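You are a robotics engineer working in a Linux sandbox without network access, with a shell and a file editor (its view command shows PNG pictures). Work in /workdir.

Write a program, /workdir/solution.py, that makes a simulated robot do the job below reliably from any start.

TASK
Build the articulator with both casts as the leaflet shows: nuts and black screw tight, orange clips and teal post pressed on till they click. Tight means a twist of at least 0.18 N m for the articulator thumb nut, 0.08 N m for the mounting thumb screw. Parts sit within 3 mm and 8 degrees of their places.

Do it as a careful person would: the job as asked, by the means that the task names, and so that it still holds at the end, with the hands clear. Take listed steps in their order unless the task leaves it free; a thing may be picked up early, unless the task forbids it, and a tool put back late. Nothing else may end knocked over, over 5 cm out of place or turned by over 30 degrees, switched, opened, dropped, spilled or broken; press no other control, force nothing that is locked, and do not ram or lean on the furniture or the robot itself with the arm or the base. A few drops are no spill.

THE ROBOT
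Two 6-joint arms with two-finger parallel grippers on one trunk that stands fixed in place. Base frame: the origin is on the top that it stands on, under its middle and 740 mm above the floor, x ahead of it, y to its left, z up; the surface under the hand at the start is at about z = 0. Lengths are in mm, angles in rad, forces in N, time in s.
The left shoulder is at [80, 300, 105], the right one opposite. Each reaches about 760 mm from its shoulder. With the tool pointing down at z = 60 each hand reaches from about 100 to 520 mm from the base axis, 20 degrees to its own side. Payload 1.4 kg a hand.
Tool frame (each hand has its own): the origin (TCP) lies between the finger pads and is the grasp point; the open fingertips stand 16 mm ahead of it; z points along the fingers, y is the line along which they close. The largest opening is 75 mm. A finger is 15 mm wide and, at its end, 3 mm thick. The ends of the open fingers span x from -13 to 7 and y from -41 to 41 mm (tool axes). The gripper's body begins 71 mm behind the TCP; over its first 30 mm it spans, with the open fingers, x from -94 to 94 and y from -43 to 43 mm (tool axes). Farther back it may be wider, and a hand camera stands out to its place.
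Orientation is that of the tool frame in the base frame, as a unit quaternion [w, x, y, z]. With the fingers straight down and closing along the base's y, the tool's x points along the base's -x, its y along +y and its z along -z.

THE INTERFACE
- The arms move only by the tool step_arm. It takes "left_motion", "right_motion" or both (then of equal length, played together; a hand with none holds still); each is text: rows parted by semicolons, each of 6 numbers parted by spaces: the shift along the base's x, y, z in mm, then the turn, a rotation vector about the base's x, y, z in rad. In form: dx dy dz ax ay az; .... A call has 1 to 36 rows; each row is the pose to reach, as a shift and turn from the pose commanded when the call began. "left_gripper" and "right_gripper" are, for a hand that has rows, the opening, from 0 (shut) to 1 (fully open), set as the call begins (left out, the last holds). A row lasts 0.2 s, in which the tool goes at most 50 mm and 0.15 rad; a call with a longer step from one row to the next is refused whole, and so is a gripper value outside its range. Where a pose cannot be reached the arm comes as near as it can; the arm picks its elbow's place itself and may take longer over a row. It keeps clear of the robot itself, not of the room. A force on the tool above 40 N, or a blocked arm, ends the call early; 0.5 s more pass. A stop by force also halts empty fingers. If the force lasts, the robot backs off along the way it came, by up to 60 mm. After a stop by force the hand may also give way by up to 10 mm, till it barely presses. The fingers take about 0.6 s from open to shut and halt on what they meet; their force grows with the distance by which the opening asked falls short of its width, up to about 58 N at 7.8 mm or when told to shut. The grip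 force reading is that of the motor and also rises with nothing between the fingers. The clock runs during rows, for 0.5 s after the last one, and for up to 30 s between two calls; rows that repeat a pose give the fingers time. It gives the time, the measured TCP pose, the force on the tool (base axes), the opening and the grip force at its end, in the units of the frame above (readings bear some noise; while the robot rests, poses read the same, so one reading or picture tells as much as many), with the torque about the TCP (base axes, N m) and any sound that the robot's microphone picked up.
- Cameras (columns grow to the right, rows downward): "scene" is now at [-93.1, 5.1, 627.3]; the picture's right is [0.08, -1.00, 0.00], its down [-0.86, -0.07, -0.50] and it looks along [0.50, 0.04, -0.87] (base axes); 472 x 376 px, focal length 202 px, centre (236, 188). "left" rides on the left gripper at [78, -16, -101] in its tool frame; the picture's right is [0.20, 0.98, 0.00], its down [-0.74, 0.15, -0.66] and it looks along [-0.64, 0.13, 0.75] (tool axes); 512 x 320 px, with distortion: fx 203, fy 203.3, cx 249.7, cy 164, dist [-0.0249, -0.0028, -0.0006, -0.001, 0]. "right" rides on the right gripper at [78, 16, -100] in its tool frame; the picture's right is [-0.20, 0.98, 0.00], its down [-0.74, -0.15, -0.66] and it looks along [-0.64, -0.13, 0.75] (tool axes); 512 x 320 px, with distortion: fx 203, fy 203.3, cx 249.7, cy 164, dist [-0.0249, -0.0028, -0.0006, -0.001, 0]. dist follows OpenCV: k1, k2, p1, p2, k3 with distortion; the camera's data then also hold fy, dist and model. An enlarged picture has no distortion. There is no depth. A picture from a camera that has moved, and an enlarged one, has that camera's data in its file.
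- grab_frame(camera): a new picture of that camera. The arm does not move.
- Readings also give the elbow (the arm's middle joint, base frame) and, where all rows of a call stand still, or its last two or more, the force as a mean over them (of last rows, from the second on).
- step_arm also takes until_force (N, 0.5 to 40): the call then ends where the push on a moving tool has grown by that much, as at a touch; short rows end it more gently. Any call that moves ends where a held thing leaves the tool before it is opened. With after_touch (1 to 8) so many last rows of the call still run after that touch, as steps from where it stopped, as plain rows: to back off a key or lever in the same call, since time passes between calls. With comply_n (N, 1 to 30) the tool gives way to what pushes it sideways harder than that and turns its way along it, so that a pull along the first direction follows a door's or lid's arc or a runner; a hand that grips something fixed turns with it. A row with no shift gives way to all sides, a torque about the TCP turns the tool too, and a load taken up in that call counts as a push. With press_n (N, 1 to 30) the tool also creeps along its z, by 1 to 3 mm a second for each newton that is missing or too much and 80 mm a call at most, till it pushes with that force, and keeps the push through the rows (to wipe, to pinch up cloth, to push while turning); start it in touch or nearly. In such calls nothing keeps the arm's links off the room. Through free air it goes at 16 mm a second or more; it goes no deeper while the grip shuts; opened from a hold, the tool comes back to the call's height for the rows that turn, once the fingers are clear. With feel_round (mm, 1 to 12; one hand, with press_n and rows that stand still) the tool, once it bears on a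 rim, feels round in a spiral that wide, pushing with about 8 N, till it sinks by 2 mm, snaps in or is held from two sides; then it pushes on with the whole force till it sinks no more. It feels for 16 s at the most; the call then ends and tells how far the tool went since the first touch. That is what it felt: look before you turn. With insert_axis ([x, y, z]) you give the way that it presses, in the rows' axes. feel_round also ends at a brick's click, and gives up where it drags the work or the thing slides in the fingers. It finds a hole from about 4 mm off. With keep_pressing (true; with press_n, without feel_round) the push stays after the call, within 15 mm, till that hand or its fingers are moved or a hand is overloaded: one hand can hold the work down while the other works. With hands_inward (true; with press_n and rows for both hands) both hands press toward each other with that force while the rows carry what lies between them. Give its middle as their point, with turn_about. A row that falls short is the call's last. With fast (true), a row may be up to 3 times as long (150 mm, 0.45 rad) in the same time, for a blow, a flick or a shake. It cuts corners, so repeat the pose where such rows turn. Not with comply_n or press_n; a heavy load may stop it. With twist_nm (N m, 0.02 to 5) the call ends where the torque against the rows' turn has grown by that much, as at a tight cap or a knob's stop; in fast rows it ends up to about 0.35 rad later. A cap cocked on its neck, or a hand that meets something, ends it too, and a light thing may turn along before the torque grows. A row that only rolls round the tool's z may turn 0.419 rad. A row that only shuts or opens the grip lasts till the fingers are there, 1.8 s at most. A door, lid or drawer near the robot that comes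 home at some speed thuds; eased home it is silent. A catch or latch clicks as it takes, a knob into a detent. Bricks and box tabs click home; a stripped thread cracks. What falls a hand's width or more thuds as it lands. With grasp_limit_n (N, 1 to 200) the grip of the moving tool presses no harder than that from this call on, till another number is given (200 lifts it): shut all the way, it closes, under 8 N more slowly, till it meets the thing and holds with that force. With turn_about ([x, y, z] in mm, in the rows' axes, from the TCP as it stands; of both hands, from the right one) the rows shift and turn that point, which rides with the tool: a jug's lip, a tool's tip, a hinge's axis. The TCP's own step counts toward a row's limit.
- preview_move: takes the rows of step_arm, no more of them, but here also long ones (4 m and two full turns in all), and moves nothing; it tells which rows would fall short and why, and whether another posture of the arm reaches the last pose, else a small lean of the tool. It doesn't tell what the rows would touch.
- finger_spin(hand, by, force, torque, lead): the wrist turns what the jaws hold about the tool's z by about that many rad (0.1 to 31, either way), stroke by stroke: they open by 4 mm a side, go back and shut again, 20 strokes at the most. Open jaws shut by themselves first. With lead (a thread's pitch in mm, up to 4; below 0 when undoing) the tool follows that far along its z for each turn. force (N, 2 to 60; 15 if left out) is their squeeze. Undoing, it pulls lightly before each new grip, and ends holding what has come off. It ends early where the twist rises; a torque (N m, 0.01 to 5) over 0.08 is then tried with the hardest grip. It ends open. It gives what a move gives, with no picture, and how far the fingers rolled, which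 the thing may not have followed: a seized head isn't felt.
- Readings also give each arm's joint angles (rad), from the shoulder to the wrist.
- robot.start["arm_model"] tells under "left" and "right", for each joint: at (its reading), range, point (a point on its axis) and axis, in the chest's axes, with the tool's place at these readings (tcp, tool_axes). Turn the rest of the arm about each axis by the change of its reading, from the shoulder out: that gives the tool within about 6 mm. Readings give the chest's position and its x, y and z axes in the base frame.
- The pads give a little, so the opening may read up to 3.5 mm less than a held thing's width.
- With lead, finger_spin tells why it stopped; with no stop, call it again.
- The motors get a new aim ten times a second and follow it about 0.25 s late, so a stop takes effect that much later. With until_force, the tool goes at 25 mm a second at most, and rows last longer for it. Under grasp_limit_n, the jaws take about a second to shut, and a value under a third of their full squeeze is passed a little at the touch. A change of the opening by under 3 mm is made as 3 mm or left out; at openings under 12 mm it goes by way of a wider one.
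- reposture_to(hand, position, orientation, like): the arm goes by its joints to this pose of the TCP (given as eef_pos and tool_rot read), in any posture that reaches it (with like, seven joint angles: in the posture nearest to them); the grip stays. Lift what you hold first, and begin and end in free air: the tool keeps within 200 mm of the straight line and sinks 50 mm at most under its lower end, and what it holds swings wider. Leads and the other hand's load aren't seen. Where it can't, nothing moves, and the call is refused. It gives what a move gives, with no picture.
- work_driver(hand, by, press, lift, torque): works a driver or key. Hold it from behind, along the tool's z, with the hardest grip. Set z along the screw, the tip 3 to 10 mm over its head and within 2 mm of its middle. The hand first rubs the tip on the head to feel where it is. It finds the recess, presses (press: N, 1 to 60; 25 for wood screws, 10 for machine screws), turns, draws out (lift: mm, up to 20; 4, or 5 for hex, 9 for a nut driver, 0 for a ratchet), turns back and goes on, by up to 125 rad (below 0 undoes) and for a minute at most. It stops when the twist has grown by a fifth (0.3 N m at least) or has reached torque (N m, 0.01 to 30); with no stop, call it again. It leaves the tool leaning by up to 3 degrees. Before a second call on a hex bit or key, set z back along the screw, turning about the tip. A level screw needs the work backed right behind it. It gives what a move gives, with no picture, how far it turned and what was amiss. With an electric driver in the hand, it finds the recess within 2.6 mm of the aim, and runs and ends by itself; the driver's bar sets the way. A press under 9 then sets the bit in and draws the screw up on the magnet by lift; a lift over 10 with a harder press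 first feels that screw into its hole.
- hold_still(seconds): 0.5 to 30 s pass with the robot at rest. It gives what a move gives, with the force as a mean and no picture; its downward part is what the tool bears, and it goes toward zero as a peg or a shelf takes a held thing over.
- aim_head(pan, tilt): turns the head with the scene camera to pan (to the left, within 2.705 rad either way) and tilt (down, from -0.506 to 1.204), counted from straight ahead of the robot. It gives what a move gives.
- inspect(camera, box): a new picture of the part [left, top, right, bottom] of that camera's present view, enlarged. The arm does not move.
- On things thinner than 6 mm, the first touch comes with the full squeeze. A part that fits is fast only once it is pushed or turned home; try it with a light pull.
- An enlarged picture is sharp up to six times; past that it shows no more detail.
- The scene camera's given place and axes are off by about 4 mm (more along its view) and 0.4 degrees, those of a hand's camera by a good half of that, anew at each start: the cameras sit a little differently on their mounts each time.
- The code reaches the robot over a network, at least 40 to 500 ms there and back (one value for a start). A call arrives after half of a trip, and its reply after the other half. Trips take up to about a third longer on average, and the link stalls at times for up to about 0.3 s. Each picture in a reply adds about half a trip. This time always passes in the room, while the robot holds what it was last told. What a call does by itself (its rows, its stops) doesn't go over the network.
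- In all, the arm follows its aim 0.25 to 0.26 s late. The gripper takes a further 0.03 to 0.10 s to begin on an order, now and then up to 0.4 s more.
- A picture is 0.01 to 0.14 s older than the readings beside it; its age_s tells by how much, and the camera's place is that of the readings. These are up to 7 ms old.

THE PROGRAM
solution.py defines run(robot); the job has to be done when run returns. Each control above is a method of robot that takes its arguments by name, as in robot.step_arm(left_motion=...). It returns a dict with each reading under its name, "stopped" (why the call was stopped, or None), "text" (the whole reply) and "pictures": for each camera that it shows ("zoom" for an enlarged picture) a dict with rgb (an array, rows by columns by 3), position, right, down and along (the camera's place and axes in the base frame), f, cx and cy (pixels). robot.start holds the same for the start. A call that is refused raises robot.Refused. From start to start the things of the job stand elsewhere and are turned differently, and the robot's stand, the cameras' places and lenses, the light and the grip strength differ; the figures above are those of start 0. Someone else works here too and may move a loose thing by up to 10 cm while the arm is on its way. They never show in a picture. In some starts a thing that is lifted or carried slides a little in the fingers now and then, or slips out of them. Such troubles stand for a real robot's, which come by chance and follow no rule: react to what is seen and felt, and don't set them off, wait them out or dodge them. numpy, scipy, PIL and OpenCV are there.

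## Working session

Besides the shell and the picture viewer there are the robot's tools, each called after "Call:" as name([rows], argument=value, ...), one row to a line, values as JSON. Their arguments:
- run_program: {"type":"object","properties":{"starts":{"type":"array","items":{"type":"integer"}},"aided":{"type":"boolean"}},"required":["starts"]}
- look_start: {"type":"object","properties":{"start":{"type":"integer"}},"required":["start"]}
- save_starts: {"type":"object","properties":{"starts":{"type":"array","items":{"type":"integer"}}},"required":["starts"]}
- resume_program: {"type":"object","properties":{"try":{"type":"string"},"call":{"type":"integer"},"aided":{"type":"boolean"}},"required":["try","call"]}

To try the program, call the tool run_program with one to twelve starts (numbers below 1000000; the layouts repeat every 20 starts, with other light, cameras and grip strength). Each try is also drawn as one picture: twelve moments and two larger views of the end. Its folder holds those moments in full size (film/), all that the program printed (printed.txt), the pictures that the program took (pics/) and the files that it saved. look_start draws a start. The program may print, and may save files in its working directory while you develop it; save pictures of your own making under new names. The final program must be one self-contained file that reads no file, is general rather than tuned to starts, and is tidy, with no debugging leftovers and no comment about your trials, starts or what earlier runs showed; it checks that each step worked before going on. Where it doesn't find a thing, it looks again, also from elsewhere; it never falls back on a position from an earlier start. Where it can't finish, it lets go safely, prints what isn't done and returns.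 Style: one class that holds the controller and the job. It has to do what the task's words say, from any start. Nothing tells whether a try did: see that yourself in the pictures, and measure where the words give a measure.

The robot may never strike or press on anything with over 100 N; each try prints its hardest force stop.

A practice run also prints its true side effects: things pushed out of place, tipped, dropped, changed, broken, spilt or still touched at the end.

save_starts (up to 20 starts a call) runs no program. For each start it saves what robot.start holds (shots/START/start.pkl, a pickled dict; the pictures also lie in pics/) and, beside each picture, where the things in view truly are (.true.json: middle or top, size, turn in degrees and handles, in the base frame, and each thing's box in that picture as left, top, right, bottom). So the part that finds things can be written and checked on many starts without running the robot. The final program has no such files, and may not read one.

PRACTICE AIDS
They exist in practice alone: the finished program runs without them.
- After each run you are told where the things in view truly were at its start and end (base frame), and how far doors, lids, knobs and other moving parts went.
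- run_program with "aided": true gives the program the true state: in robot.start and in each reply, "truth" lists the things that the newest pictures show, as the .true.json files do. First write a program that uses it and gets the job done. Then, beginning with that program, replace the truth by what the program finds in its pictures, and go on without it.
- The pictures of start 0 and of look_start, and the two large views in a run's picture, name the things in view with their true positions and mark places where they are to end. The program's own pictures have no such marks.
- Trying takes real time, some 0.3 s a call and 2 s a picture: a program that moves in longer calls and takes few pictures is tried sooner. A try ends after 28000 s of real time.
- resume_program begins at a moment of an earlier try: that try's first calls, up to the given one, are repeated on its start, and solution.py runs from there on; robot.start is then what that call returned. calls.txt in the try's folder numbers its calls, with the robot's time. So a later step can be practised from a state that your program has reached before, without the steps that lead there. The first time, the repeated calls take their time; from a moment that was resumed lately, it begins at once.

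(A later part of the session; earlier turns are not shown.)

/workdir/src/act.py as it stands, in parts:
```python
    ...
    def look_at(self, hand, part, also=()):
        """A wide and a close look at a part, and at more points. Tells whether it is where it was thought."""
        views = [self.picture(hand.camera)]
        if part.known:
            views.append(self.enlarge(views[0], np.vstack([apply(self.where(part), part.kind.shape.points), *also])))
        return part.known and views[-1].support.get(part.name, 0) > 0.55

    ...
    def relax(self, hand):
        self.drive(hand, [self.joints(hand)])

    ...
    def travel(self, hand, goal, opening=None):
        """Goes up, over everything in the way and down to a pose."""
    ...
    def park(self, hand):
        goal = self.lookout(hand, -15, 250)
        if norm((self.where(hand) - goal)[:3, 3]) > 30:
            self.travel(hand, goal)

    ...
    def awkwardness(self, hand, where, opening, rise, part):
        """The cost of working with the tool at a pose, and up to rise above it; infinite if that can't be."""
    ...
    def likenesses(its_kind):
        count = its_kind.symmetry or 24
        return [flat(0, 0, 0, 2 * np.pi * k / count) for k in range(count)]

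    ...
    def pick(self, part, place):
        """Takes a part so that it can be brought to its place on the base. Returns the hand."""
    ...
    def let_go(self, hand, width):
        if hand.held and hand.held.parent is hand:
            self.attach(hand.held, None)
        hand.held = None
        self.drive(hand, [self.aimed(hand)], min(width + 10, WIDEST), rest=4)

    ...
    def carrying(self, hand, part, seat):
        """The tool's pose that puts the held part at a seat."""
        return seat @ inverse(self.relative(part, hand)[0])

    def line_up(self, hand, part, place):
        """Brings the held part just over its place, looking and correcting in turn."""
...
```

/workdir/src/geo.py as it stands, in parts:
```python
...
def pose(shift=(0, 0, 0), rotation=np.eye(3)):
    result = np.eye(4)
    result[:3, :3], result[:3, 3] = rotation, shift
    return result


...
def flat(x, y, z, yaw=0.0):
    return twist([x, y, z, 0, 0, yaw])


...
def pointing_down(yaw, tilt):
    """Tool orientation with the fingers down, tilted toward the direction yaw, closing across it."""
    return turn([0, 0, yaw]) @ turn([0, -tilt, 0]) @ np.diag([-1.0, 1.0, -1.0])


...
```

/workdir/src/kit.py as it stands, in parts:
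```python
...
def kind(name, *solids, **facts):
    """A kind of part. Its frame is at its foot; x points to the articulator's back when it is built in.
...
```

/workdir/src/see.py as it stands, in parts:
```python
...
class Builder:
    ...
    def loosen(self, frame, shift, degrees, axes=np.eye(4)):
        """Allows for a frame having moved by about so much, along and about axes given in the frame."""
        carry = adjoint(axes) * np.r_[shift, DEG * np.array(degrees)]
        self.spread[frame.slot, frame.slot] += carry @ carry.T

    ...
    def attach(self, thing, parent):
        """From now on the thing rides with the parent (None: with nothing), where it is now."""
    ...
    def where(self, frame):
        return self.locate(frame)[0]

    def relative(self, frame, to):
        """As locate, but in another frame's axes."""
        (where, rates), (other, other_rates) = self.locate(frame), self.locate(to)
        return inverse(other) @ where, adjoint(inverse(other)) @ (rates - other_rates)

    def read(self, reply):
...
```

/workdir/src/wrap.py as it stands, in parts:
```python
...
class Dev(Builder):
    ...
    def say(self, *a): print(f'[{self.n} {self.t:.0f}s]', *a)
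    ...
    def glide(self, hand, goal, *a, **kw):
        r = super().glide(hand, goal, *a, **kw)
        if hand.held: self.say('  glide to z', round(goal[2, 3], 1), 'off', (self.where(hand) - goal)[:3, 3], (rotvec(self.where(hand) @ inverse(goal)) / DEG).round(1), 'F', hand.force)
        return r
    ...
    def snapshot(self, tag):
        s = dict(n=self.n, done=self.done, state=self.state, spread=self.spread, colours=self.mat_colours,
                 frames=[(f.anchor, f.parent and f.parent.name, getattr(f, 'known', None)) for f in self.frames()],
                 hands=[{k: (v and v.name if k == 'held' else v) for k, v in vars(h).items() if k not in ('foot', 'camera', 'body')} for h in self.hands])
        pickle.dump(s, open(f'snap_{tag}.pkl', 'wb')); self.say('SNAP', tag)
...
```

```bash
cd /workdir && cat src/dbg.py src/wrap.py dev/make.py dev/load.py dev/mont.py
```

```text
np.set_printoptions(precision=2, suppress=True, linewidth=220)
def overlay(b, view, sc=2):
    im = cv2.resize(view.rgb.astype(np.uint8), None, fx=sc, fy=sc, interpolation=cv2.INTER_CUBIC)
    for l in b.outlines(view, b.shown(), 5, True):
        for u in (project(view, l.points) + .5) * sc - .5:
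            cv2.circle(im, (int(round(u[0] * 8)), int(round(u[1] * 8))), 7, (255, 0, 0), -1, cv2.LINE_AA, 3)
    return im
def tile(ims, cols, out):
    w = max(i.shape[1] for i in ims); h = max(i.shape[0] for i in ims)
    W = np.zeros((h * ((len(ims) + cols - 1) // cols), w * cols, 3), np.uint8)
    for k, i in enumerate(ims): W[k // cols * h:k // cols * h + i.shape[0], k % cols * w:k % cols * w + i.shape[1]] = i
    cv2.imwrite(out, W[..., ::-1])
def fmt(T): return np.r_[T[:3, 3], rotvec(T) / DEG]
def short(n): return n.split()[0][:3] + (n[n.index('(') + 1:-1] if '(' in n else '')
def sup(view): return ' '.join(f'{short(k)}:{int(100*v)}' for k, v in getattr(view, 'support', {}).items())


import pickle, base64, zlib, time, traceback
class Dev(Builder):
    def __init__(self, robot):
        self.n = 0; self.log = []; self.t = 0; self.nv = 0
        super().__init__(robot)
    def say(self, *a): print(f'[{self.n} {self.t:.0f}s]', *a)
    def call(self, control, **kw):
        self.n += 1
        r = super().call(control, **kw)
        self.t = r.get('time', self.t)
        self.log.append((control, kw, dict(r)))
        odd = {k: v for k, v in r.items() if not k.startswith(('left_', 'right_', 'chest', 'head', 'time', 'text', 'pictures', 'truth')) and v}
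        if odd: self.say(control, odd)
        return r
    def take_in(self, view):
        h = view.camera.parent; T0 = self.where(view.camera); kn = [t for t in self.things if t.known]
        held = h.held if h and h.held and h.held.parent is h else None
        if held: H0 = self.relative(held, h)[0]
        ok = super().take_in(view)
        lost = [t.name for t in kn if not t.known]
        if VERBOSE or lost or not ok:
            self.say('  pic', view.camera.name[0], int(view.focal[0]), '' if ok else 'BAD', fmt(inverse(T0) @ self.where(view.camera)).round(1), sup(view), f'LOST {lost}' if lost else '',
                     f'inhand {fmt(inverse(H0) @ self.relative(held, h)[0]).round(1)}' if held else '')
        if OVERLAY or lost or not ok: cv2.imwrite(f'ov_{self.n:04d}.jpg', overlay(self, view, 1.5)[..., ::-1])
        return ok
    def seek(self, view, thing):
        ok = super().seek(view, thing)
        if ok and (self.done or VERBOSE > 1): self.say('  found', thing.name, fmt(self.where(thing)).round(1))
        return ok
    def choose_grip(self, part, seat):
        t = time.process_time(); hand, grip, width = r = super().choose_grip(part, seat); T = self.where(part) @ grip
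        self.say('grip', part.name, hand.name, 'yaw', round(heading(T) / DEG % 360 - 180), 'tilt', round(180 - lean(T) / DEG), f'{time.process_time() - t:.1f}s')
        return r
    def grasp(self, hand, part, width):
        ok = super().grasp(hand, part, width)
        self.say('grasp', ok, hand.width, 'tool in part', self.relative(hand, part)[0][:3, 3], 'part in tool', self.relative(part, hand)[0][:3, 3], 'at', fmt(self.where(part)).round(1))
        return ok
    def misfit(self, part, seat):
        r = super().misfit(part, seat)
        self.say('  misfit', round(r[0], 2), fmt(inverse(self.where(self.base)) @ self.where(part))[:3] - (inverse(self.where(self.base)) @ seat)[:3, 3], fmt(inverse(seat) @ self.where(part))[3:])
        return r
    def glide(self, hand, goal, *a, **kw):
        r = super().glide(hand, goal, *a, **kw)
        if hand.held: self.say('  glide to z', round(goal[2, 3], 1), 'off', (self.where(hand) - goal)[:3, 3], (rotvec(self.where(hand) @ inverse(goal)) / DEG).round(1), 'F', hand.force)
        return r
    def expect(self, thing, relative, *a):
        self.say('placed', thing.name, fmt(self.relative(thing, self.base)[0]), 'base', fmt(self.where(self.base)))
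        super().expect(thing, relative, *a)
    def frames(self): return self.things + [self.head] + [f for h in self.hands for f in (h.foot, h.camera)]
    def snapshot(self, tag):
        s = dict(n=self.n, done=self.done, state=self.state, spread=self.spread, colours=self.mat_colours,
                 frames=[(f.anchor, f.parent and f.parent.name, getattr(f, 'known', None)) for f in self.frames()],
                 hands=[{k: (v and v.name if k == 'held' else v) for k, v in vars(h).items() if k not in ('foot', 'camera', 'body')} for h in self.hands])
        pickle.dump(s, open(f'snap_{tag}.pkl', 'wb')); self.say('SNAP', tag)
    def restore(self, s):
        by = {f.name: f for f in self.things + self.hands}
        self.n, self.done, self.state, self.spread, self.mat_colours = s['n'], s['done'], s['state'], s['spread'], s['colours']
        for f, (a, p, k) in zip(self.frames(), s['frames']): f.anchor, f.parent, f.known = a, by.get(p), k
        for h, d in zip(self.hands, s['hands']):
            vars(h).update(d); h.held = by.get(h.held); h.body = gripper_shape(max(h.width, .5), h.camera.anchor, True)
    def step(self, part, place):
        self.snapshot(self.done)
        if self.done >= STOP: raise StopIteration
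        super().step(part, place)
def run(robot):
    if SNAP:
        robot = Record(**{k: getattr(robot, k) for k in dir(robot) if not k.startswith('_')})
        now, robot.start = robot.start, pickle.loads(zlib.decompress(base64.b64decode(START)))
    b = Dev(robot)
    if SNAP: b.restore(pickle.loads(zlib.decompress(base64.b64decode(SNAP))))
    t = time.time()
    try: (EXPERIMENT or Dev.work)(b)
    except StopIteration: pass
    except Exception: print(traceback.format_exc()[-1500:]); b.snapshot('fail')
    print('real time', round(time.time() - t), 'cpu', round(time.process_time()))
    if LOG: pickle.dump(b.log, open('log.pkl', 'wb'))
import sys,pickle,zlib,base64,argparse,re
a=argparse.ArgumentParser(); a.add_argument('--snap'); a.add_argument('--stop',type=int,default=99); a.add_argument('-v',type=int,default=0); a.add_argument('--ov',type=int,default=0); a.add_argument('--log',type=int,default=0); a.add_argument('--exp'); a.add_argument('--final',action='store_true'); a=a.parse_args()
R=lambda n:open(f'/workdir/src/{n}.py').read()
src=''.join(map(R,('geo','kit','see','act')))
if a.final: src+=R('end')
else:
    z=lambda o:base64.b64encode(zlib.compress(pickle.dumps(o))).decode(); snap=start=None
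    if a.snap:
        run,tag=a.snap.split(':'); import glob; d=glob.glob(f'/workdir/runs/{run}*')[0]; s=pickle.load(open(f'{d}/snap_{tag}.pkl','rb')); snap=z(s); print(d,'call',s['n'])
        st=pickle.load(open('/workdir/shots/0/start.pkl','rb'))
        for p in st['pictures'].values(): p.pop('rgb')
        start=z(st)
    src+=R('dbg')+R('wrap')+f'\nEXPERIMENT=None\nVERBOSE={a.v}\nOVERLAY={a.ov}\nLOG={a.log}\nSTOP={a.stop}\nSNAP={snap!r}\nSTART={start!r}\n'
    if a.exp: src+=R(a.exp)+'\nEXPERIMENT=experiment\n'
open('/workdir/solution.py','w').write(src); compile(src,'s','exec')
import pickle,sys,time,os,json,glob
exec(''.join(open(f'/workdir/src/{n}.py').read() for n in('geo','kit','see','act','dbg') if os.path.exists(f'/workdir/src/{n}.py')))
import sys
from PIL import Image, ImageDraw
# usage: mont.py out cols scale files...
out=sys.argv[1]; cols=int(sys.argv[2]); sc=float(sys.argv[3]); fs=sys.argv[4:]
ims=[Image.open(f).convert('RGB') for f in fs]
ims=[i.resize((int(i.width*sc),int(i.height*sc)),Image.LANCZOS) for i in ims]
w=max(i.width for i in ims); h=max(i.height for i in ims)
W=Image.new('RGB',(w*cols,h*((len(ims)+cols-1)//cols)))
for k,(i,f) in enumerate(zip(ims,fs)):
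    d=ImageDraw.Draw(i); d.rectangle([0,0,120,12],fill=(0,0,0)); d.text((1,1),f.split('/')[-1][:-4],fill=(255,255,0))
    W.paste(i,((k%cols)*w,(k//cols)*h))
W.save(out)
```

```bash
cd /workdir && python3 dev/make.py -v 1 --stop 3 --log 1 && ls pics start0/pics && cat start0/pics/000_scene.json | head -50
```

```text
pics:
all_scene.png
m.png
m2.png

start0/pics:
000_left.json
000_left.png
000_right.json
000_right.png
000_scene.json
000_scene.png
{"position": [-93.1, 5.1, 627.3], "right": [0.0766, -0.9971, 0.0], "down": [-0.8645, -0.0664, -0.4982], "along": [0.4967, 0.0382, -0.8671], "f": 202.2, "cx": 236.0, "cy": 188.0, "age_s": 0.094}
```

View /workdir/start0/pics/000_scene.png

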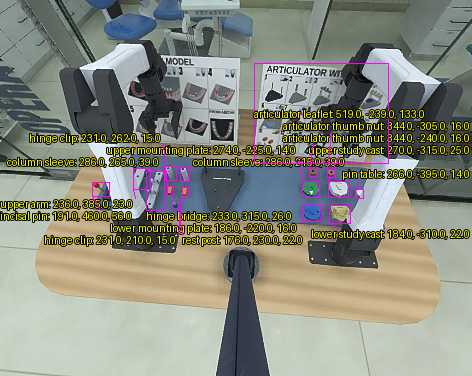

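Call:
run_program(starts=[0])

```text
start 0: the program ran to its end; ended at 241 s after 145 calls; force stops 0; side effects: none; picture: runs/009_start0/film.png
truly, at the start (base frame, mm): column sleeve middle [286.0, 215.0, 39.0], turned -90.0 degrees; column sleeve middle [286.0, 265.0, 39.0], turned -90.0 degrees; hinge bridge middle [233.0, 315.0, 26.0], turned 0.0 degrees; pin table middle [266.0, -395.0, 14.0], turned -90.0 degrees; lower mounting plate middle [186.0, -220.0, 16.0], turned -90.0 degrees; lower study cast middle [184.0, -310.0, 22.0], turned -90.0 degrees; upper study cast middle [270.0, -315.0, 25.0], turned -90.0 degrees; upper mounting plate middle [274.0, -225.0, 14.0], turned -90.0 degrees; upper arm middle [236.0, 385.0, 23.0], turned -90.0 degrees; incisal pin middle [191.0, 460.0, 56.0], turned -90.0 degrees; articulator thumb nut middle [344.0, -240.0, 16.0], turned -90.0 degrees; hinge clip middle [231.0, 210.0, 15.0], turned -90.0 degrees; articulator thumb nut middle [344.0, -305.0, 16.0], turned -90.0 degrees; hinge clip middle [231.0, 262.0, 15.0], turned -90.0 degrees; rest post middle [176.0, 230.0, 22.0], turned -90.0 degrees; articulator leaflet middle [519.0, -239.0, 133.0], turned -93.0 degrees
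truly, at the end (base frame, mm): column sleeve middle [310.0, 25.0, 53.0], turned -123.0 degrees; column sleeve middle [310.0, 145.0, 53.0], turned -122.0 degrees; hinge bridge middle [310.0, 85.0, 102.0], turned -90.0 degrees; pin table middle [266.0, -395.0, 14.0], turned -90.0 degrees; lower mounting plate middle [186.0, -220.0, 16.0], turned -90.0 degrees; lower study cast middle [184.0, -310.0, 22.0], turned -90.0 degrees; wax bite middle [182.0, -398.0, 13.0], turned -90.0 degrees; upper study cast middle [270.0, -315.0, 25.0], turned -90.0 degrees; upper mounting plate middle [274.0, -225.0, 14.0], turned -90.0 degrees; incisal pin middle [191.0, 460.0, 56.0], turned -90.0 degrees; articulator thumb nut middle [344.0, -240.0, 16.0], turned -90.0 degrees; hinge clip middle [231.0, 210.0, 15.0], turned -90.0 degrees; articulator thumb nut middle [344.0, -305.0, 16.0], turned -90.0 degrees; hinge clip middle [231.0, 262.0, 15.0], turned -90.0 degrees; mounting thumb screw middle [236.0, 460.0, 32.0], turned -90.0 degrees; rest post middle [176.0, 230.0, 22.0], turned -90.0 degrees
  pic l 203  [ 0.2 -0.  -0.1 -0.   0.1  0. ] mat:98 bas:87 bri3:91  inhand [-0. -0.  0. -0.  0. -0.]
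[128 221s]   pic l 281  [-0.1  0.   0.2  0.  -0.   0. ] mat:100 bas:82 bri3:89  inhand [ 0.  0.  0.  0. -0.  0.]
[128 221s]   misfit 0.58 [-0.44  0.14 32.72] [-0.05 -0.38 -0.06]
[129 224s] step_arm {"left joints allow a turn about the tool's z of": [1.222, -2.967]}
[130 224s]   pic l 203  [ 0.4 -0.2 -0.5 -0.   0.2 -0.1] mat:98 bas:92 bri3:90  inhand [-0. -0. -0. -0.  0. -0.]
[131 224s]   pic l 281  [-0.1  0.   0.   0.  -0.   0. ] mat:100 bas:87 bri3:87  inhand [0. 0. 0. 0. 0. 0.]
[131 224s]   misfit 1.01 [-0.02  0.55 35.05] [ 0.15 -0.12  0.42]
[132 227s] step_arm {"left joints allow a turn about the tool's z of": [1.222, -2.967]}
[133 227s]   pic l 203  [ 0.4 -0.1  0.1 -0.1  0.2 -0. ] mat:98 bas:93 bri3:90  inhand [-0. -0.  0. -0.  0.  0.]
[134 227s]   pic l 281  [-0.  -0.   0.1  0.  -0.   0. ] mat:100 bas:85 bri3:89  inhand [ 0.  0.  0. -0. -0.  0.]
[134 227s]   misfit 0.72 [ 0.54  0.4  31.84] [ 0.06  0.01 -0.04]
[135 230s] step_arm {"left joints allow a turn about the tool's z of": [1.222, -2.967]}
[136 230s]   pic l 203  [ 0.5 -0.1 -0.4 -0.   0.2  0. ] mat:98 bas:90 bri3:90  inhand [-0. -0.  0. -0. -0. -0.]
[137 230s]   pic l 281  [-0.1  0.   0.1  0.  -0.   0. ] mat:100 bas:88 bri3:89  inhand [ 0.  0. -0.  0.  0.  0.]
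[137 230s]   misfit 0.24 [-0.12 -0.05 33.62] [-0.03  0.01 -0.1 ]
[138 234s] step_arm {"left joints allow a turn about the tool's z of": [1.222, -2.967]}
[138 234s]   glide to z 121.6 off [-1.   -0.46 -0.37] [ 0.1  0.3 -0.1] F [ 1.1  0.3 -1.4]
[139 236s] step_arm {"left joints allow a turn about the tool's z of": [1.222, -2.967]}
[139 236s]   glide to z 98.6 off [-0.93 -0.6   3.01] [ 0.2  0.2 -0.1] F [ 1.  -0.9  2.2]
[140 236s]   pic l 203  [ 0.3  0.  -0.1  0.   0.   0.1] mat:100 bas:79 bri3:88  inhand [-0. -0. -0. -0. -0. -0.]
[141 236s]   pic l 281  [ 0.  -0.  -0.1 -0.   0.  -0. ] mat:100 bas:84 bri3:86  inhand [-0.  0. -0.  0. -0.  0.]
[142 238s] step_arm {"left joints allow a turn about the tool's z of": [1.222, -2.967]}
[143 240s] step_arm {"left joints allow a turn about the tool's z of": [1.222, -2.967]}
[144 240s]   pic l 203  [ 0.4 -0.4 -0.2  0.1  0.1 -0.1] mat:97 bas:90 bri3:79 lef:97  
[145 240s]   pic l 282  [ 0.  -0.1  0.1  0.  -0.  -0. ] mat:100 bas:84 bri3:78 lef:96  
[145 240s] placed bridge (3) [ 73.56  -0.13  76.     0.21   0.42 -89.95] base [234.28  86.6    8.01  -0.01  -0.07   0.46]
[145 240s] SNAP 3
real time 342 cpu 36
```

```bash
cd /workdir && ls runs/009_start0 && grep -v "joints allow" runs/009_start0/printed.txt | cut -c1-230 | head -150
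```

```text
calls.txt
film
film.png
log.pkl
pics
printed.txt
snap_0.pkl
snap_1.pkl
snap_2.pkl
snap_3.pkl
solution.py
[3 1s]   pic s 202  [ 0.2 -0.  -0.1 -0.  -0.1  0.1] mat:97  
[4 1s]   pic s 826  [ 0.1  0.2 -1.3  0.   0.   0. ] mat:98  
[5 1s]   pic s 829  [ 0.1  0.   0.2 -0.  -0.   0. ] mat:100 bas:93  
[6 1s]   pic s 767  [-0.3 -0.2 -0.2 -0.   0.  -0. ] mat:99 thu4:96 thu5:96 low6:85 upp11:93  
[7 1s]   pic s 751  [ 0.3  0.3  0.   0.  -0.   0. ] mat:98 sle1:100 sle2:100 bri3:93 cli13:100 cli14:100 pos15:95  
[10 19s]   pic l 203  [-3.4  8.7 -3.6  3.8  1.2 -3. ] mat:100 bas:92 sle1:100 sle2:90 bri3:86 lef:97  
[11 19s]   pic l 380  [0. 0. 0. 0. 0. 0.]   
[13 26s]   pic l 203  [ 5.9 -3.8  0.6  0.6  0.5  0.5] mat:98 bas:85 sle1:100 sle2:90 low6:80 low8:87 upp10:85 upp11:87 lef:97  
[14 26s]   pic l 352  [0. 0. 0. 0. 0. 0.]   
[16 35s]   pic l 203  [ 0.3  0.1 -0.8 -0.1 -0.1 -0.1] mat:100 upp12:87 inc16:100 lef:100  
[17 35s]   pic l 354  [-0.2  0.  -0.2 -0.   0.  -0. ] mat:100 upp12:96 inc16:92 lef:100  
[20 41s]   pic r 203  [-2.1  7.7  0.3  3.   1.2  0.1] mat:100 bas:93 thu4:80 thu5:80 upp10:100 upp11:96 rig:87  
[21 41s]   pic r 376  [ 0.1  0.3 -0.1  0.  -0.  -0. ] mat:100 thu4:95 thu5:91 pin7:100 upp10:100 upp11:89 rig:94  
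[23 48s]   pic r 203  [-8.9 -1.5  1.4  0.4 -0.5 -0.6] mat:100 bas:96 bri3:81 thu4:89 thu5:92 upp11:95 upp12:88 inc16:64 rig:93  
[24 48s]   pic r 354  [-0.1  0.2  0.   0.   0.  -0. ] mat:100 bas:98 thu5:95 upp11:96 rig:98  
[26 57s]   pic r 203  [ 1.  -1.2 -0.8  0.2  0.1  0.1] mat:100 rig:100  
[27 57s]   pic r 353  [ 0.1  0.1  0.4  0.  -0.   0. ] mat:100 rig:100  
[27 57s] SNAP 0
[27 57s] grip sleeve (1) left yaw -15 tilt 15 2.7s
[30 71s]   pic l 203  [-0.3  0.9  1.6 -0.3  0.1 -0.1] mat:98 bas:89 sle1:95 sle2:93 bri3:92 upp12:92 lef:97  
[31 71s]   pic l 832  [-0.   0.1  0.   0.   0.   0. ] bas:80 sle1:100 sle2:100  
[33 74s]   pic l 203  [-0.2  0.5  0.6 -0.1 -0.  -0. ] mat:100 bas:91 sle1:98 sle2:87 bri3:87 upp12:91 cli13:100 cli14:100 lef:97  
[34 74s]   pic l 702  [-0.  -0.1 -0.  -0.   0.   0. ] mat:100 bas:98 sle1:98 sle2:90 lef:100  
[37 80s]   pic l 203  [ 0.3  0.1  0.5 -0.1  0.  -0.1] mat:100 bas:90 sle1:84 sle2:82 bri3:85 upp12:90 cli13:100 cli14:91  
[38 80s]   pic l 693  [-0. -0. -0. -0.  0.  0.] mat:100 bas:97 sle1:100 sle2:89  
[38 80s] grasp True 18.4 tool in part [-5.5   1.47 51.06] part in tool [ 7.24 -0.34 50.86] at [284.1 217.3   7.9  -0.5  -0.3   1.7]
[41 88s]   pic l 203  [ 1.   0.4 -0.  -0.1  0.1 -0.1] mat:99 bas:87 sle1:89 thu4:81 thu5:88 low6:82 low8:88 upp10:91 upp11:85  inhand [ 0.   0.  -0.2  0.   0.   0.4]
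[42 88s]   pic l 584  [-0.  0. -0.  0. -0.  0.] mat:100 bas:100 sle1:87  inhand [ 0.   0.   0.  -0.   0.1  0.3]
[42 88s]   misfit 1.22 [-0.35  0.99 91.64] [0.35 0.95 0.79]
[44 91s]   pic l 203  [ 0.6  0.4 -0.2 -0.1  0.1 -0.1] mat:98 bas:82 sle1:87 thu4:73 thu5:82 low6:78 low8:95 upp10:91 upp11:85  inhand [-0.  -0.  -0.1 -0.1  0.1  0.2]
[45 91s]   pic l 559  [-0.  0.  0. -0.  0.  0.] mat:100 bas:96 sle1:83  inhand [ 0.1  0.   0.   0.   0.  -0.1]
[45 91s]   misfit 0.42 [ 0.28 -0.3  95.52] [-0.06 -0.    0.08]
[46 94s]   glide to z 155.3 off [-0.85 -0.65 -0.12] [ 0.   0.2 -0.1] F [ 1.4 -0.1  0.3]
[47 100s]   glide to z 70.3 off [ 0.14 -0.18  5.41] [-0.4 -0.5  0.1] F [ 0.6  0.  -0.3]
[48 100s]   pic l 203  [-0.   0.2 -0.4 -0.1 -0.   0.1] mat:100 bas:96 sle1:73 thu4:72 thu5:94 low6:80 upp10:80 upp11:82  inhand [-0.  0.  0.  0. -0.  0.]
[49 100s]   pic l 693  [-0.1  0.1 -0.   0.   0.   0. ] mat:100 bas:98 sle1:95  inhand [-0.1  0.   0.   0.1  0.1  0.2]
[50 104s]   glide to z 168.2 off [-0.39 -0.6   1.94] [-0.2 -0.4  0.1] F [ 0.3  0.6 -0.5]
[51 104s]   pic l 203  [ 0.5  0.4 -0.3 -0.1  0.1 -0. ] mat:98 bas:85 sle1:83 thu4:86 thu5:70 low6:78 low8:90 upp10:86 upp11:85  inhand [-0.  -0.  -0.1 -0.  -0.   0.2]
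[52 104s]   pic l 549  [ 0.  0.  0. -0. -0.  0.] mat:100 bas:100 sle1:88  inhand [-0.   0.1  0.1  0.1  0.1  0.1]
[52 104s]   misfit 0.83 [ 0.68 -0.29 97.63] [ 0.11 -0.5   0.42]
[54 108s]   pic l 203  [ 0.1  0.2 -0.3 -0.1  0.  -0.1] mat:98 bas:86 sle1:89 thu4:87 thu5:82 low6:77 low8:89 upp10:91 upp11:85  inhand [ 0.  -0.  -0.1 -0.   0.   0.2]
[55 108s]   pic l 569  [ 0.1  0.   0.   0.  -0.   0. ] mat:100 bas:100 sle1:84  inhand [0.  0.  0.1 0.1 0.  0.1]
[55 108s]   misfit 1.18 [-0.2  -1.05 92.2 ] [-0.12  0.58 -0.29]
[57 111s]   pic l 203  [ 0.5  0.1 -0.  -0.   0.1 -0. ] mat:98 bas:81 sle1:85 thu4:86 thu5:76 low6:80 low8:94 upp10:86 upp11:94  inhand [ 0.1 -0.  -0.1 -0.  -0.   0. ]
[58 111s]   pic l 568  [ 0.   0.   0.1  0.  -0.   0. ] mat:100 bas:96 sle1:83  inhand [0.  0.  0.1 0.  0.1 0.1]
[58 111s]   misfit 0.92 [-0.77  0.45 95.3 ] [-0.05  0.12  0.12]
[60 114s]   pic l 203  [-0.1 -0.1 -0.2  0.   0.  -0.1] mat:97 bas:89 sle1:85 thu4:87 thu5:94 low6:80 low8:94 upp10:91 upp11:88  inhand [ 0.  -0.  -0.1 -0.1 -0.   0. ]
[61 114s]   pic l 562  [ 0.1  0.   0.1  0.  -0.   0. ] mat:100 bas:92 sle1:83  inhand [-0.   0.   0.1  0.   0.1 -0.1]
[61 114s]   misfit 0.39 [-0.09 -0.35 94.97] [-0.13  0.02 -0.06]
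[62 118s]   glide to z 155.4 off [-0.01 -0.12 -0.2 ] [ 0.1 -0.  -0. ] F [ 0.8 -1.3  0.5]
[63 123s]   glide to z 70.4 off [-0.05 -0.21  4.3 ] [-0.3 -0.5 -0. ] F [ 0.9 -0.4 -0.4]
[64 123s]   pic l 203  [-0.1  0.2 -0.1 -0.1  0.  -0. ] mat:98 bas:93 sle1:75 thu4:83 thu5:88 low6:77 upp10:76 upp11:82  inhand [-0.   0.   0.  -0.  -0.   0.1]
[65 123s]   pic l 693  [-0.   0.1 -0.  -0.   0.   0. ] mat:100 bas:97 sle1:94  inhand [-0.1  0.   0.1  0.   0.   0.1]
[68 127s]   pic l 203  [-0.2 -0.4 -0.1  0.1  0.  -0.1] mat:100 bas:95 sle1:85 thu4:72 thu5:94 low6:86 upp10:72 upp11:82 lef:97  
[69 127s]   pic l 693  [-0.  0. -0. -0.  0.  0.] mat:100 bas:100 sle1:95 lef:100  
[69 127s] placed sleeve (1) [ 74.45 -60.18  13.71   0.02   0.29 -29.63] base [234.45  86.93   7.99  -0.02  -0.04   0.49]
[69 127s] SNAP 1
[69 127s] grip sleeve (2) left yaw -15 tilt 15 2.7s
[72 138s]   pic l 203  [-0.1 -0.2  0.6  0.  -0.   0.1] mat:100 bas:96 sle1:100 sle2:97 bri3:72 upp12:93 cli13:100 cli14:100 lef:100  
[73 138s]   pic l 844  [ 0.  0. -0. -0.  0.  0.] sle2:100 bri3:100  
[75 142s]   pic l 203  [-0.1  0.3  0.3 -0.1 -0.   0.1] mat:100 bas:82 sle1:78 sle2:92 bri3:88 upp12:93 cli13:100 cli14:91 lef:100  
[76 142s]   pic l 701  [-0. -0. -0. -0.  0.  0.] mat:100 sle2:97 bri3:98 lef:100  
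[79 147s]   pic l 203  [ 0.   0.2  0.3 -0.1  0.   0.1] mat:100 bas:88 sle2:82 bri3:89 upp12:94 cli13:91 cli14:94  
[80 147s]   pic l 693  [-0.  0. -0. -0. -0.  0.] mat:100 sle2:94 bri3:100  
[80 147s] grasp True 18.4 tool in part [-5.36  1.55 52.22] part in tool [ 8.06  0.07 51.9 ] at [283.  267.1   7.9   0.1   0.    1.7]
[83 154s]   pic l 203  [-0.  -0.2  0.4  0.1  0.1  0. ] mat:100 bas:85 sle1:100 sle2:93 thu5:85 low6:73 upp10:73 upp11:89  inhand [-0.1 -0.  -0.1 -0.   0.1  0.2]
[84 154s]   pic l 578  [ 0.  0. -0. -0. -0.  0.] mat:100 bas:99 sle1:100 sle2:85  inhand [ 0.1  0.  -0.   0.  -0.   0.2]
[84 154s]   misfit 0.66 [-0.51 -0.02 93.55] [0.03 0.87 0.27]
[86 158s]   pic l 203  [ 0.2 -0.1  0.1 -0.1  0.1 -0.1] mat:100 bas:81 sle1:100 sle2:97 thu5:85 low6:76 upp10:68 upp11:89  inhand [-0.   0.  -0.1  0.1  0.2  0.2]
[87 158s]   pic l 565  [-0.  0. -0. -0.  0.  0.] mat:100 bas:98 sle1:100 sle2:86  inhand [ 0.1 -0.1  0.  -0.1 -0.1 -0. ]
[87 158s]   misfit 0.71 [ 0.46 -0.52 94.75] [0.06 0.05 0.01]
[89 161s]   pic l 203  [-0.1  0.   0.4 -0.1 -0.1  0.1] mat:98 bas:83 sle1:96 sle2:93 thu5:78 low6:79 low8:85 upp10:68 upp11:89  inhand [-0.   0.  -0.1  0.1  0.1  0.1]
[90 161s]   pic l 571  [ 0.   0.1 -0.1 -0.   0.   0. ] mat:100 bas:95 sle1:100 sle2:83  inhand [ 0.1 -0.   0.  -0.   0.   0.2]
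[90 161s]   misfit 1.04 [-0.59 -0.76 94.75] [-0.31  0.28  0.34]
[92 164s]   pic l 203  [ 0.3 -0.2  0.3 -0.   0.1 -0.1] mat:100 bas:83 sle1:100 sle2:95 thu5:85 low6:76 low8:92 upp10:73 upp11:85  inhand [-0.   0.1 -0.1  0.1  0.1  0. ]
[93 164s]   pic l 568  [ 0.1  0.  -0.1 -0.  -0.   0. ] mat:100 bas:97 sle1:100 sle2:86  inhand [ 0.1 -0.   0.1 -0.1 -0.1 -0. ]
[93 164s]   misfit 0.71 [ 0.24  0.63 95.12] [ 0.2  -0.05 -0.12]
[95 168s]   pic l 203  [-0.4 -0.   0.3 -0.1 -0.1  0.1] mat:98 bas:82 sle1:100 sle2:93 thu5:85 low6:73 low8:100 upp10:73 upp11:82  inhand [-0.   0.1 -0.1  0.1  0.1  0. ]
[96 168s]   pic l 565  [ 0.   0.1 -0.2 -0.   0.   0. ] mat:100 bas:95 sle1:100 sle2:86  inhand [ 0.1 -0.1  0.  -0.1 -0.1 -0.1]
[96 168s]   misfit 0.79 [ 0.26 -0.7  95.03] [-0.19 -0.08 -0.07]
[98 171s]   pic l 203  [ 0.2 -0.1  0.  -0.   0.   0. ] mat:100 bas:79 sle1:100 sle2:93 thu5:85 low6:79 upp10:78 upp11:89  inhand [-0.1  0.  -0.1  0.   0.1  0. ]
[99 171s]   pic l 569  [ 0.1 -0.  -0.  -0.  -0.   0. ] mat:100 bas:96 sle1:100 sle2:87  inhand [ 0.1 -0.   0.1 -0.  -0.1 -0.1]
[99 171s]   misfit 0.11 [-0.07 -0.03 95.18] [0.11 0.14 0.21]
[100 174s]   glide to z 156.6 off [-0.39 -0.13 -0.51] [ 0.  -0.1  0.1] F [ 0.8 -0.7 -0.4]
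[101 180s]   glide to z 71.6 off [0.59 0.38 2.59] [-0.3 -0.6  0.1] F [-0.7 -0.1 -0.3]
[102 180s]   pic l 203  [-0.3  0.1  0.1 -0.  -0.1  0.1] mat:100 bas:91 sle1:89 sle2:81 thu5:86 upp10:88 upp11:58  inhand [-0.  0. -0.  0.  0. -0.]
[103 180s]   pic l 693  [-0.1  0.  -0.  -0.   0.   0. ] mat:100 bas:93 sle2:88  inhand [-0.2  0.   0.  -0.   0.1  0.1]
[106 183s]   pic l 203  [-0.2 -0.2  0.1  0.  -0.1  0.1] mat:98 bas:89 sle1:90 sle2:91 thu5:86 upp10:94 upp11:80 lef:100  
[107 183s]   pic l 693  [-0.1 -0.   0.  -0.   0.   0. ] mat:100 bas:93 sle2:98 lef:100  
[107 183s] placed sleeve (2) [ 74.81  59.76  13.32   0.17   0.5  -29.92] base [234.4   87.03   8.    -0.    -0.06   0.42]
[107 183s] SNAP 2
[107 183s] grip bridge (3) left yaw 0 tilt 0 0.9s
[110 194s]   pic l 203  [-0.1 -0.3 -0.1  0.2 -0.   0. ] mat:95 bas:97 hol:82 sle2:97 bri3:83 upp12:84 cli13:92 cli14:89 inc16:92 lef:93  
[111 194s]   pic l 354  [-0.1  0.  -0.1 -0.   0.   0. ] hol:97 bri3:90 upp12:93 cli13:91 cli14:92 lef:96  
[113 198s]   pic l 203  [-0.6 -0.1 -0.1  0.  -0.1  0.1] mat:98 bas:44 hol:88 sle2:94 bri3:84 upp12:95 cli13:96 cli14:97 pos15:94 lef:91  
[114 198s]   pic l 282  [-0.  0. -0. -0.  0. -0.] hol:94 bri3:89 upp12:98 cli13:100 cli14:100 lef:95  
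[117 204s]   pic l 203  [-0.4 -0.3 -0.4  0.1 -0.1  0.1] mat:98 bas:41 hol:87 sle2:94 bri3:83 upp12:94 cli13:100 cli14:97  
[118 204s]   pic l 281  [-0. -0. -0. -0.  0.  0.] hol:94 bri3:91 upp12:93 cli13:97 cli14:100  
[118 204s] grasp True 23.8 tool in part [ 8.71 -0.07 17.45] part in tool [ 8.68 -0.01 17.47] at [229.7 316.9   8.   -0.1   0.    0.5]
[121 214s]   pic l 203  [ 0.3 -0.2 -0.1 -0.   0.1 -0. ] mat:98 bas:93 bri3:90  inhand [-0.  -0.1 -0.1 -0.1 -0.1 -0. ]
[122 214s]   pic l 281  [-0.1  0.   0.1  0.  -0.   0. ] mat:100 bas:89 bri3:89  inhand [ 0. -0. -0. -0.  0.  0.]
[122 214s]   misfit 1.71 [ 1.13 -0.5  30.96] [-0.61  0.32  0.34]
[124 217s]   pic l 203  [ 0.3 -0.2 -0.2  0.   0.1 -0. ] mat:96 bas:93 bri3:90  inhand [-0. -0. -0. -0.  0. -0.]
[125 217s]   pic l 281  [-0.   0.   0.1  0.  -0.   0. ] mat:100 bas:83 bri3:89  inhand [ 0.  0. -0. -0.  0.  0.]
[125 217s]   misfit 0.83 [ 0.11 -0.58 32.03] [-0.3  -0.01 -0.18]
[127 221s]   pic l 203  [ 0.2 -0.  -0.1 -0.   0.1  0. ] mat:98 bas:87 bri3:91  inhand [-0. -0.  0. -0.  0. -0.]
[128 221s]   pic l 281  [-0.1  0.   0.2  0.  -0.   0. ] mat:100 bas:82 bri3:89  inhand [ 0.  0.  0.  0. -0.  0.]
[128 221s]   misfit 0.58 [-0.44  0.14 32.72] [-0.05 -0.38 -0.06]
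[130 224s]   pic l 203  [ 0.4 -0.2 -0.5 -0.   0.2 -0.1] mat:98 bas:92 bri3:90  inhand [-0. -0. -0. -0.  0. -0.]
[131 224s]   pic l 281  [-0.1  0.   0.   0.  -0.   0. ] mat:100 bas:87 bri3:87  inhand [0. 0. 0. 0. 0. 0.]
[131 224s]   misfit 1.01 [-0.02  0.55 35.05] [ 0.15 -0.12  0.42]
[133 227s]   pic l 203  [ 0.4 -0.1  0.1 -0.1  0.2 -0. ] mat:98 bas:93 bri3:90  inhand [-0. -0.  0. -0.  0.  0.]
[134 227s]   pic l 281  [-0.  -0.   0.1  0.  -0.   0. ] mat:100 bas:85 bri3:89  inhand [ 0.  0.  0. -0. -0.  0.]
[134 227s]   misfit 0.72 [ 0.54  0.4  31.84] [ 0.06  0.01 -0.04]
[136 230s]   pic l 203  [ 0.5 -0.1 -0.4 -0.   0.2  0. ] mat:98 bas:90 bri3:90  inhand [-0. -0.  0. -0. -0. -0.]
[137 230s]   pic l 281  [-0.1  0.   0.1  0.  -0.   0. ] mat:100 bas:88 bri3:89  inhand [ 0.  0. -0.  0.  0.  0.]
[137 230s]   misfit 0.24 [-0.12 -0.05 33.62] [-0.03  0.01 -0.1 ]
[138 234s]   glide to z 121.6 off [-1.   -0.46 -0.37] [ 0.1  0.3 -0.1] F [ 1.1  0.3 -1.4]
[139 236s]   glide to z 98.6 off [-0.93 -0.6   3.01] [ 0.2  0.2 -0.1] F [ 1.  -0.9  2.2]
[140 236s]   pic l 203  [ 0.3  0.  -0.1  0.   0.   0.1] mat:100 bas:79 bri3:88  inhand [-0. -0. -0. -0. -0. -0.]
[141 236s]   pic l 281  [ 0.  -0.  -0.1 -0.   0.  -0. ] mat:100 bas:84 bri3:86  inhand [-0.  0. -0.  0. -0.  0.]
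[144 240s]   pic l 203  [ 0.4 -0.4 -0.2  0.1  0.1 -0.1] mat:97 bas:90 bri3:79 lef:97  
[145 240s]   pic l 282  [ 0.  -0.1  0.1  0.  -0.  -0. ] mat:100 bas:84 bri3:78 lef:96  
[145 240s] placed bridge (3) [ 73.56  -0.13  76.     0.21   0.42 -89.95] base [234.28  86.6    8.01  -0.01  -0.07   0.46]
[145 240s] SNAP 3
real time 342 cpu 36
```

View /workdir/runs/009_start0/film.png

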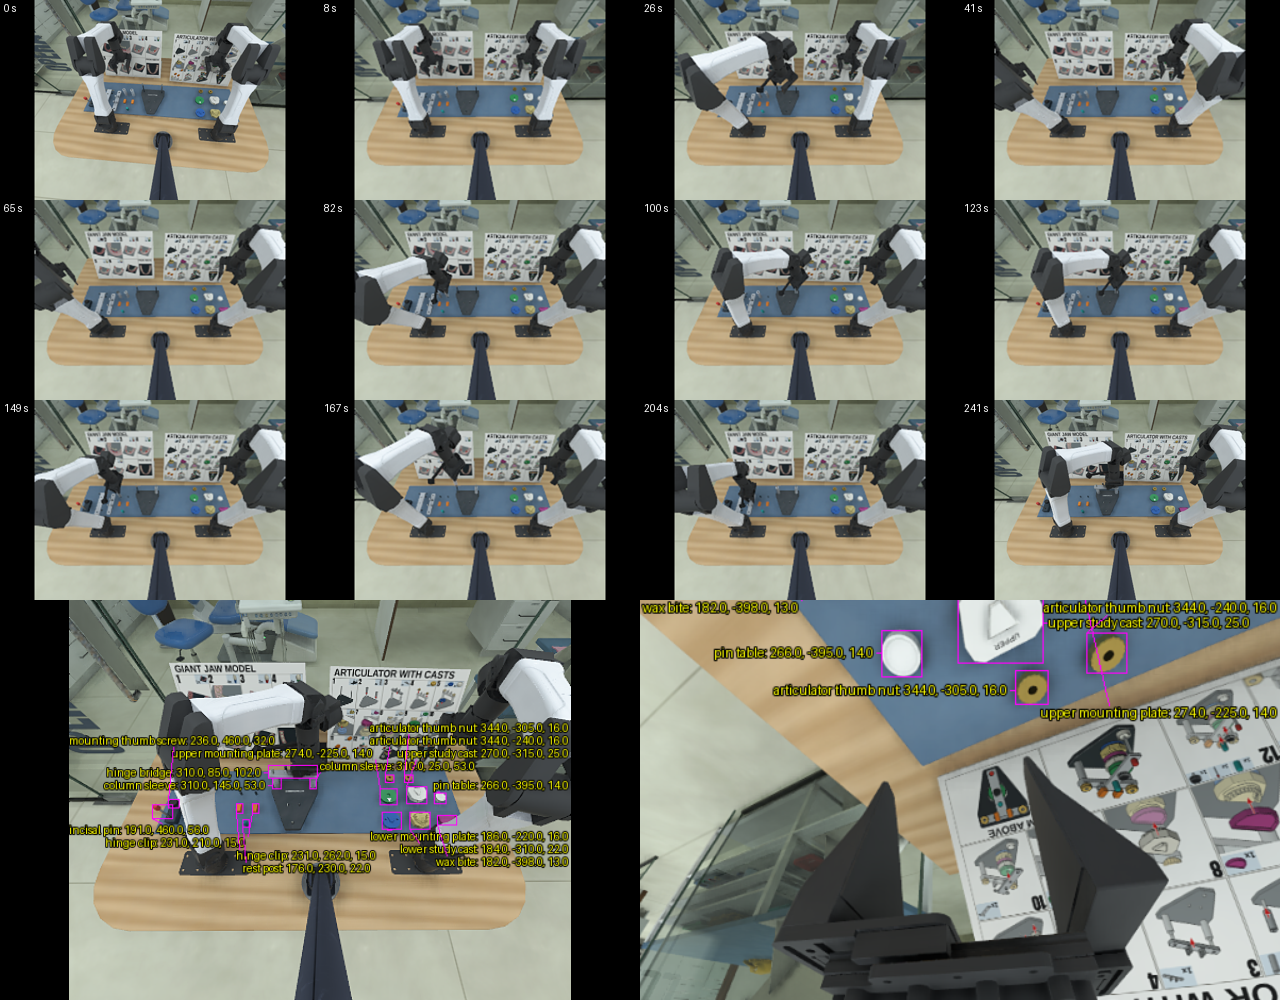

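```bash
cd /workdir && sed -i "s/and v}/and v and 'joints allow' not in k}/" src/wrap.py && head -5 runs/009_start0/calls.txt | cut -c1-150 && tail -3 runs/009_start0/calls.txt | cut -c1-150 && cat > src/x_nut.py <<'EOF'

def bring(b, part, place):
    hand = b.pick(part, place)
    width, seat = hand.width, b.where(b.base) @ place
    place = place @ min(b.likenesses(part.kind), key=lambda like: b.awkwardness(
        hand, b.carrying(hand, part, seat @ like), width + 10, part.kind.entry + 8, part))
    b.travel(hand, b.carrying(hand, part, up(part.kind.entry + 6) @ b.where(b.base) @ place))
    b.line_up(hand, part, place)
    return hand, place, width
def probe(b, hand, part, place, heights):
    goal = b.carrying(hand, part, b.where(b.base) @ place)
    for h in heights:
        b.glide(hand, up(h) @ goal, 1)
        b.say('   h', h, 'part in base', fmt(b.relative(part, b.base)[0]))
        if (b.where(hand) - goal)[2, 3] > h + 5: break
def experiment(b):
    part = b.parts[3]; place = flat(74, 60, 88, 0)
    hand, place, width = bring(b, part, place)
    b.snapshot('a')
    probe(b, hand, part, place, range(17, -6, -2))
    b.look_at(hand, part); b.say('part in base', fmt(b.relative(part, b.base)[0]))
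    b.relax(hand); b.let_go(hand, width)
    b.attach(part, b.base); b.loosen(part, (0.5, 0.5, 2), (2, 2, 0))
    b.look_at(hand, part); b.say('part in base', fmt(b.relative(part, b.base)[0]))
    b.park(hand)
    left = b.hands[0]
    T = b.where(part)
    goal = pose(T[:3, 3] + [0, 0, 19], pointing_down(-35 * DEG, 0))
    b.travel(left, up(18) @ goal, 46)
    b.loosen(part, (0.5, 0.5, 2), (2, 2, 0))
    b.look_at(left, part); b.say('part in base', fmt(b.relative(part, b.base)[0]))
    b.snapshot('b')
EOF
python3 dev/make.py -v 1 --snap 009:3 --exp x_nut --ov 1
```

```text
1 1.2 s aim_head
2 1.4 s grab_frame
3 1.9 s grab_frame
4 2.2 s inspect
5 7.6 s inspect
143 240.1 s step_arm
144 240.2 s grab_frame
145 240.6 s inspect
/workdir/runs/009_start0 call 145
```

Call:
resume_program(try="009_start0", call=145)

```text
start 0: the program ran to its end; ended at 241 s after 0 calls; force stops 0; side effects: none; picture: runs/010_start0/film.png
truly, at the start (base frame, mm): column sleeve middle [286.0, 215.0, 39.0], turned -90.0 degrees; column sleeve middle [286.0, 265.0, 39.0], turned -90.0 degrees; hinge bridge middle [233.0, 315.0, 26.0], turned 0.0 degrees; pin table middle [266.0, -395.0, 14.0], turned -90.0 degrees; lower mounting plate middle [186.0, -220.0, 16.0], turned -90.0 degrees; lower study cast middle [184.0, -310.0, 22.0], turned -90.0 degrees; upper study cast middle [270.0, -315.0, 25.0], turned -90.0 degrees; upper mounting plate middle [274.0, -225.0, 14.0], turned -90.0 degrees; upper arm middle [236.0, 385.0, 23.0], turned -90.0 degrees; incisal pin middle [191.0, 460.0, 56.0], turned -90.0 degrees; articulator thumb nut middle [344.0, -240.0, 16.0], turned -90.0 degrees; hinge clip middle [231.0, 210.0, 15.0], turned -90.0 degrees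; articulator thumb nut middle [344.0, -305.0, 16.0], turned -90.0 degrees; hinge clip middle [231.0, 262.0, 15.0], turned -90.0 degrees; rest post middle [176.0, 230.0, 22.0], turned -90.0 degrees; articulator leaflet middle [519.0, -239.0, 133.0], turned -93.0 degrees
truly, at the end (base frame, mm): column sleeve middle [310.0, 25.0, 53.0], turned -123.0 degrees; column sleeve middle [310.0, 145.0, 53.0], turned -122.0 degrees; hinge bridge middle [310.0, 85.0, 102.0], turned -90.0 degrees; pin table middle [266.0, -395.0, 14.0], turned -90.0 degrees; lower mounting plate middle [186.0, -220.0, 16.0], turned -90.0 degrees; lower study cast middle [184.0, -310.0, 22.0], turned -90.0 degrees; wax bite middle [182.0, -398.0, 13.0], turned -90.0 degrees; upper study cast middle [270.0, -315.0, 25.0], turned -90.0 degrees; upper mounting plate middle [274.0, -225.0, 14.0], turned -90.0 degrees; upper arm middle [235.0, 385.0, 23.0], turned -90.0 degrees; incisal pin middle [191.0, 460.0, 56.0], turned -90.0 degrees; articulator thumb nut middle [344.0, -240.0, 16.0], turned -90.0 degrees; hinge clip middle [231.0, 210.0, 15.0], turned -90.0 degrees; articulator thumb nut middle [344.0, -305.0, 16.0], turned -90.0 degrees; hinge clip middle [231.0, 262.0, 15.0], turned -90.0 degrees; mounting thumb screw middle [236.0, 460.0, 32.0], turned -90.0 degrees
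[145 0s] grip thumb nut (4) right yaw 0 tilt 25 5.6s
Traceback (most recent call last):
  File "solution.py", line 1318, in run
    try: (EXPERIMENT or Dev.work)(b)
         ~~~~~~~~~~~~~~~~~~~~~~~~^^^
  File "solution.py", line 1348, in experiment
    hand, place, width = bring(b, part, place)
                         ~~~~~^^^^^^^^^^^^^^^^
  File "solution.py", line 1333, in bring
    hand = b.pick(part, place)
  File "solution.py", line 1125, in pick
    self.park(self.other(hand))
    ~~~~~~~~~^^^^^^^^^^^^^^^^^^
  File "solution.py", line 1060, in park
    self.travel(hand, goal)
    ~~~~~~~~~~~^^^^^^^^^^^^
  File "solution.py", line 1047, in travel
    arrived = self.drive(hand, postures, rest=1) if stations[0][2, 3] > start[2, 3] + 3 else True
              ~~~~~~~~~~^^^^^^^^^^^^^^^^^^^^^^^^
  File "solution.py", line 975, in drive
    reply = self.call("step_arm", **{hand.name + "_motion": text}, **options)
  File "solution.py", line 1255, in call
    r = super().call(control, **kw)
  File "solution.py", line 596, in call
    reply = getattr(self.robot, control)(**arguments)
            ~~~~~~~^^^^^^^^^^^^^^^^^^^^^
AttributeError: 'types.SimpleNamespace' object has no attribute 'step_arm'

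[146 0s] SNAP fail
real time 6 cpu 6
```

```bash
cd /workdir && python3 - <<'EOF'
s=open('src/wrap.py').read()
s=s.replace('''        robot = Record(**{k: getattr(robot, k) for k in dir(robot) if not k.startswith('_')})
        now, robot.start = robot.start, pickle.loads(zlib.decompress(base64.b64decode(START)))
''','''        real = robot
        class Proxy:
            start = pickle.loads(zlib.decompress(base64.b64decode(START)))
            def __getattr__(self, k): return getattr(real, k)
        robot = Proxy()
''')
open('src/wrap.py','w').write(s)
EOF
python3 dev/make.py -v 1 --snap 009:3 --exp x_nut --ov 1
```

```text
/workdir/runs/009_start0 call 145
```

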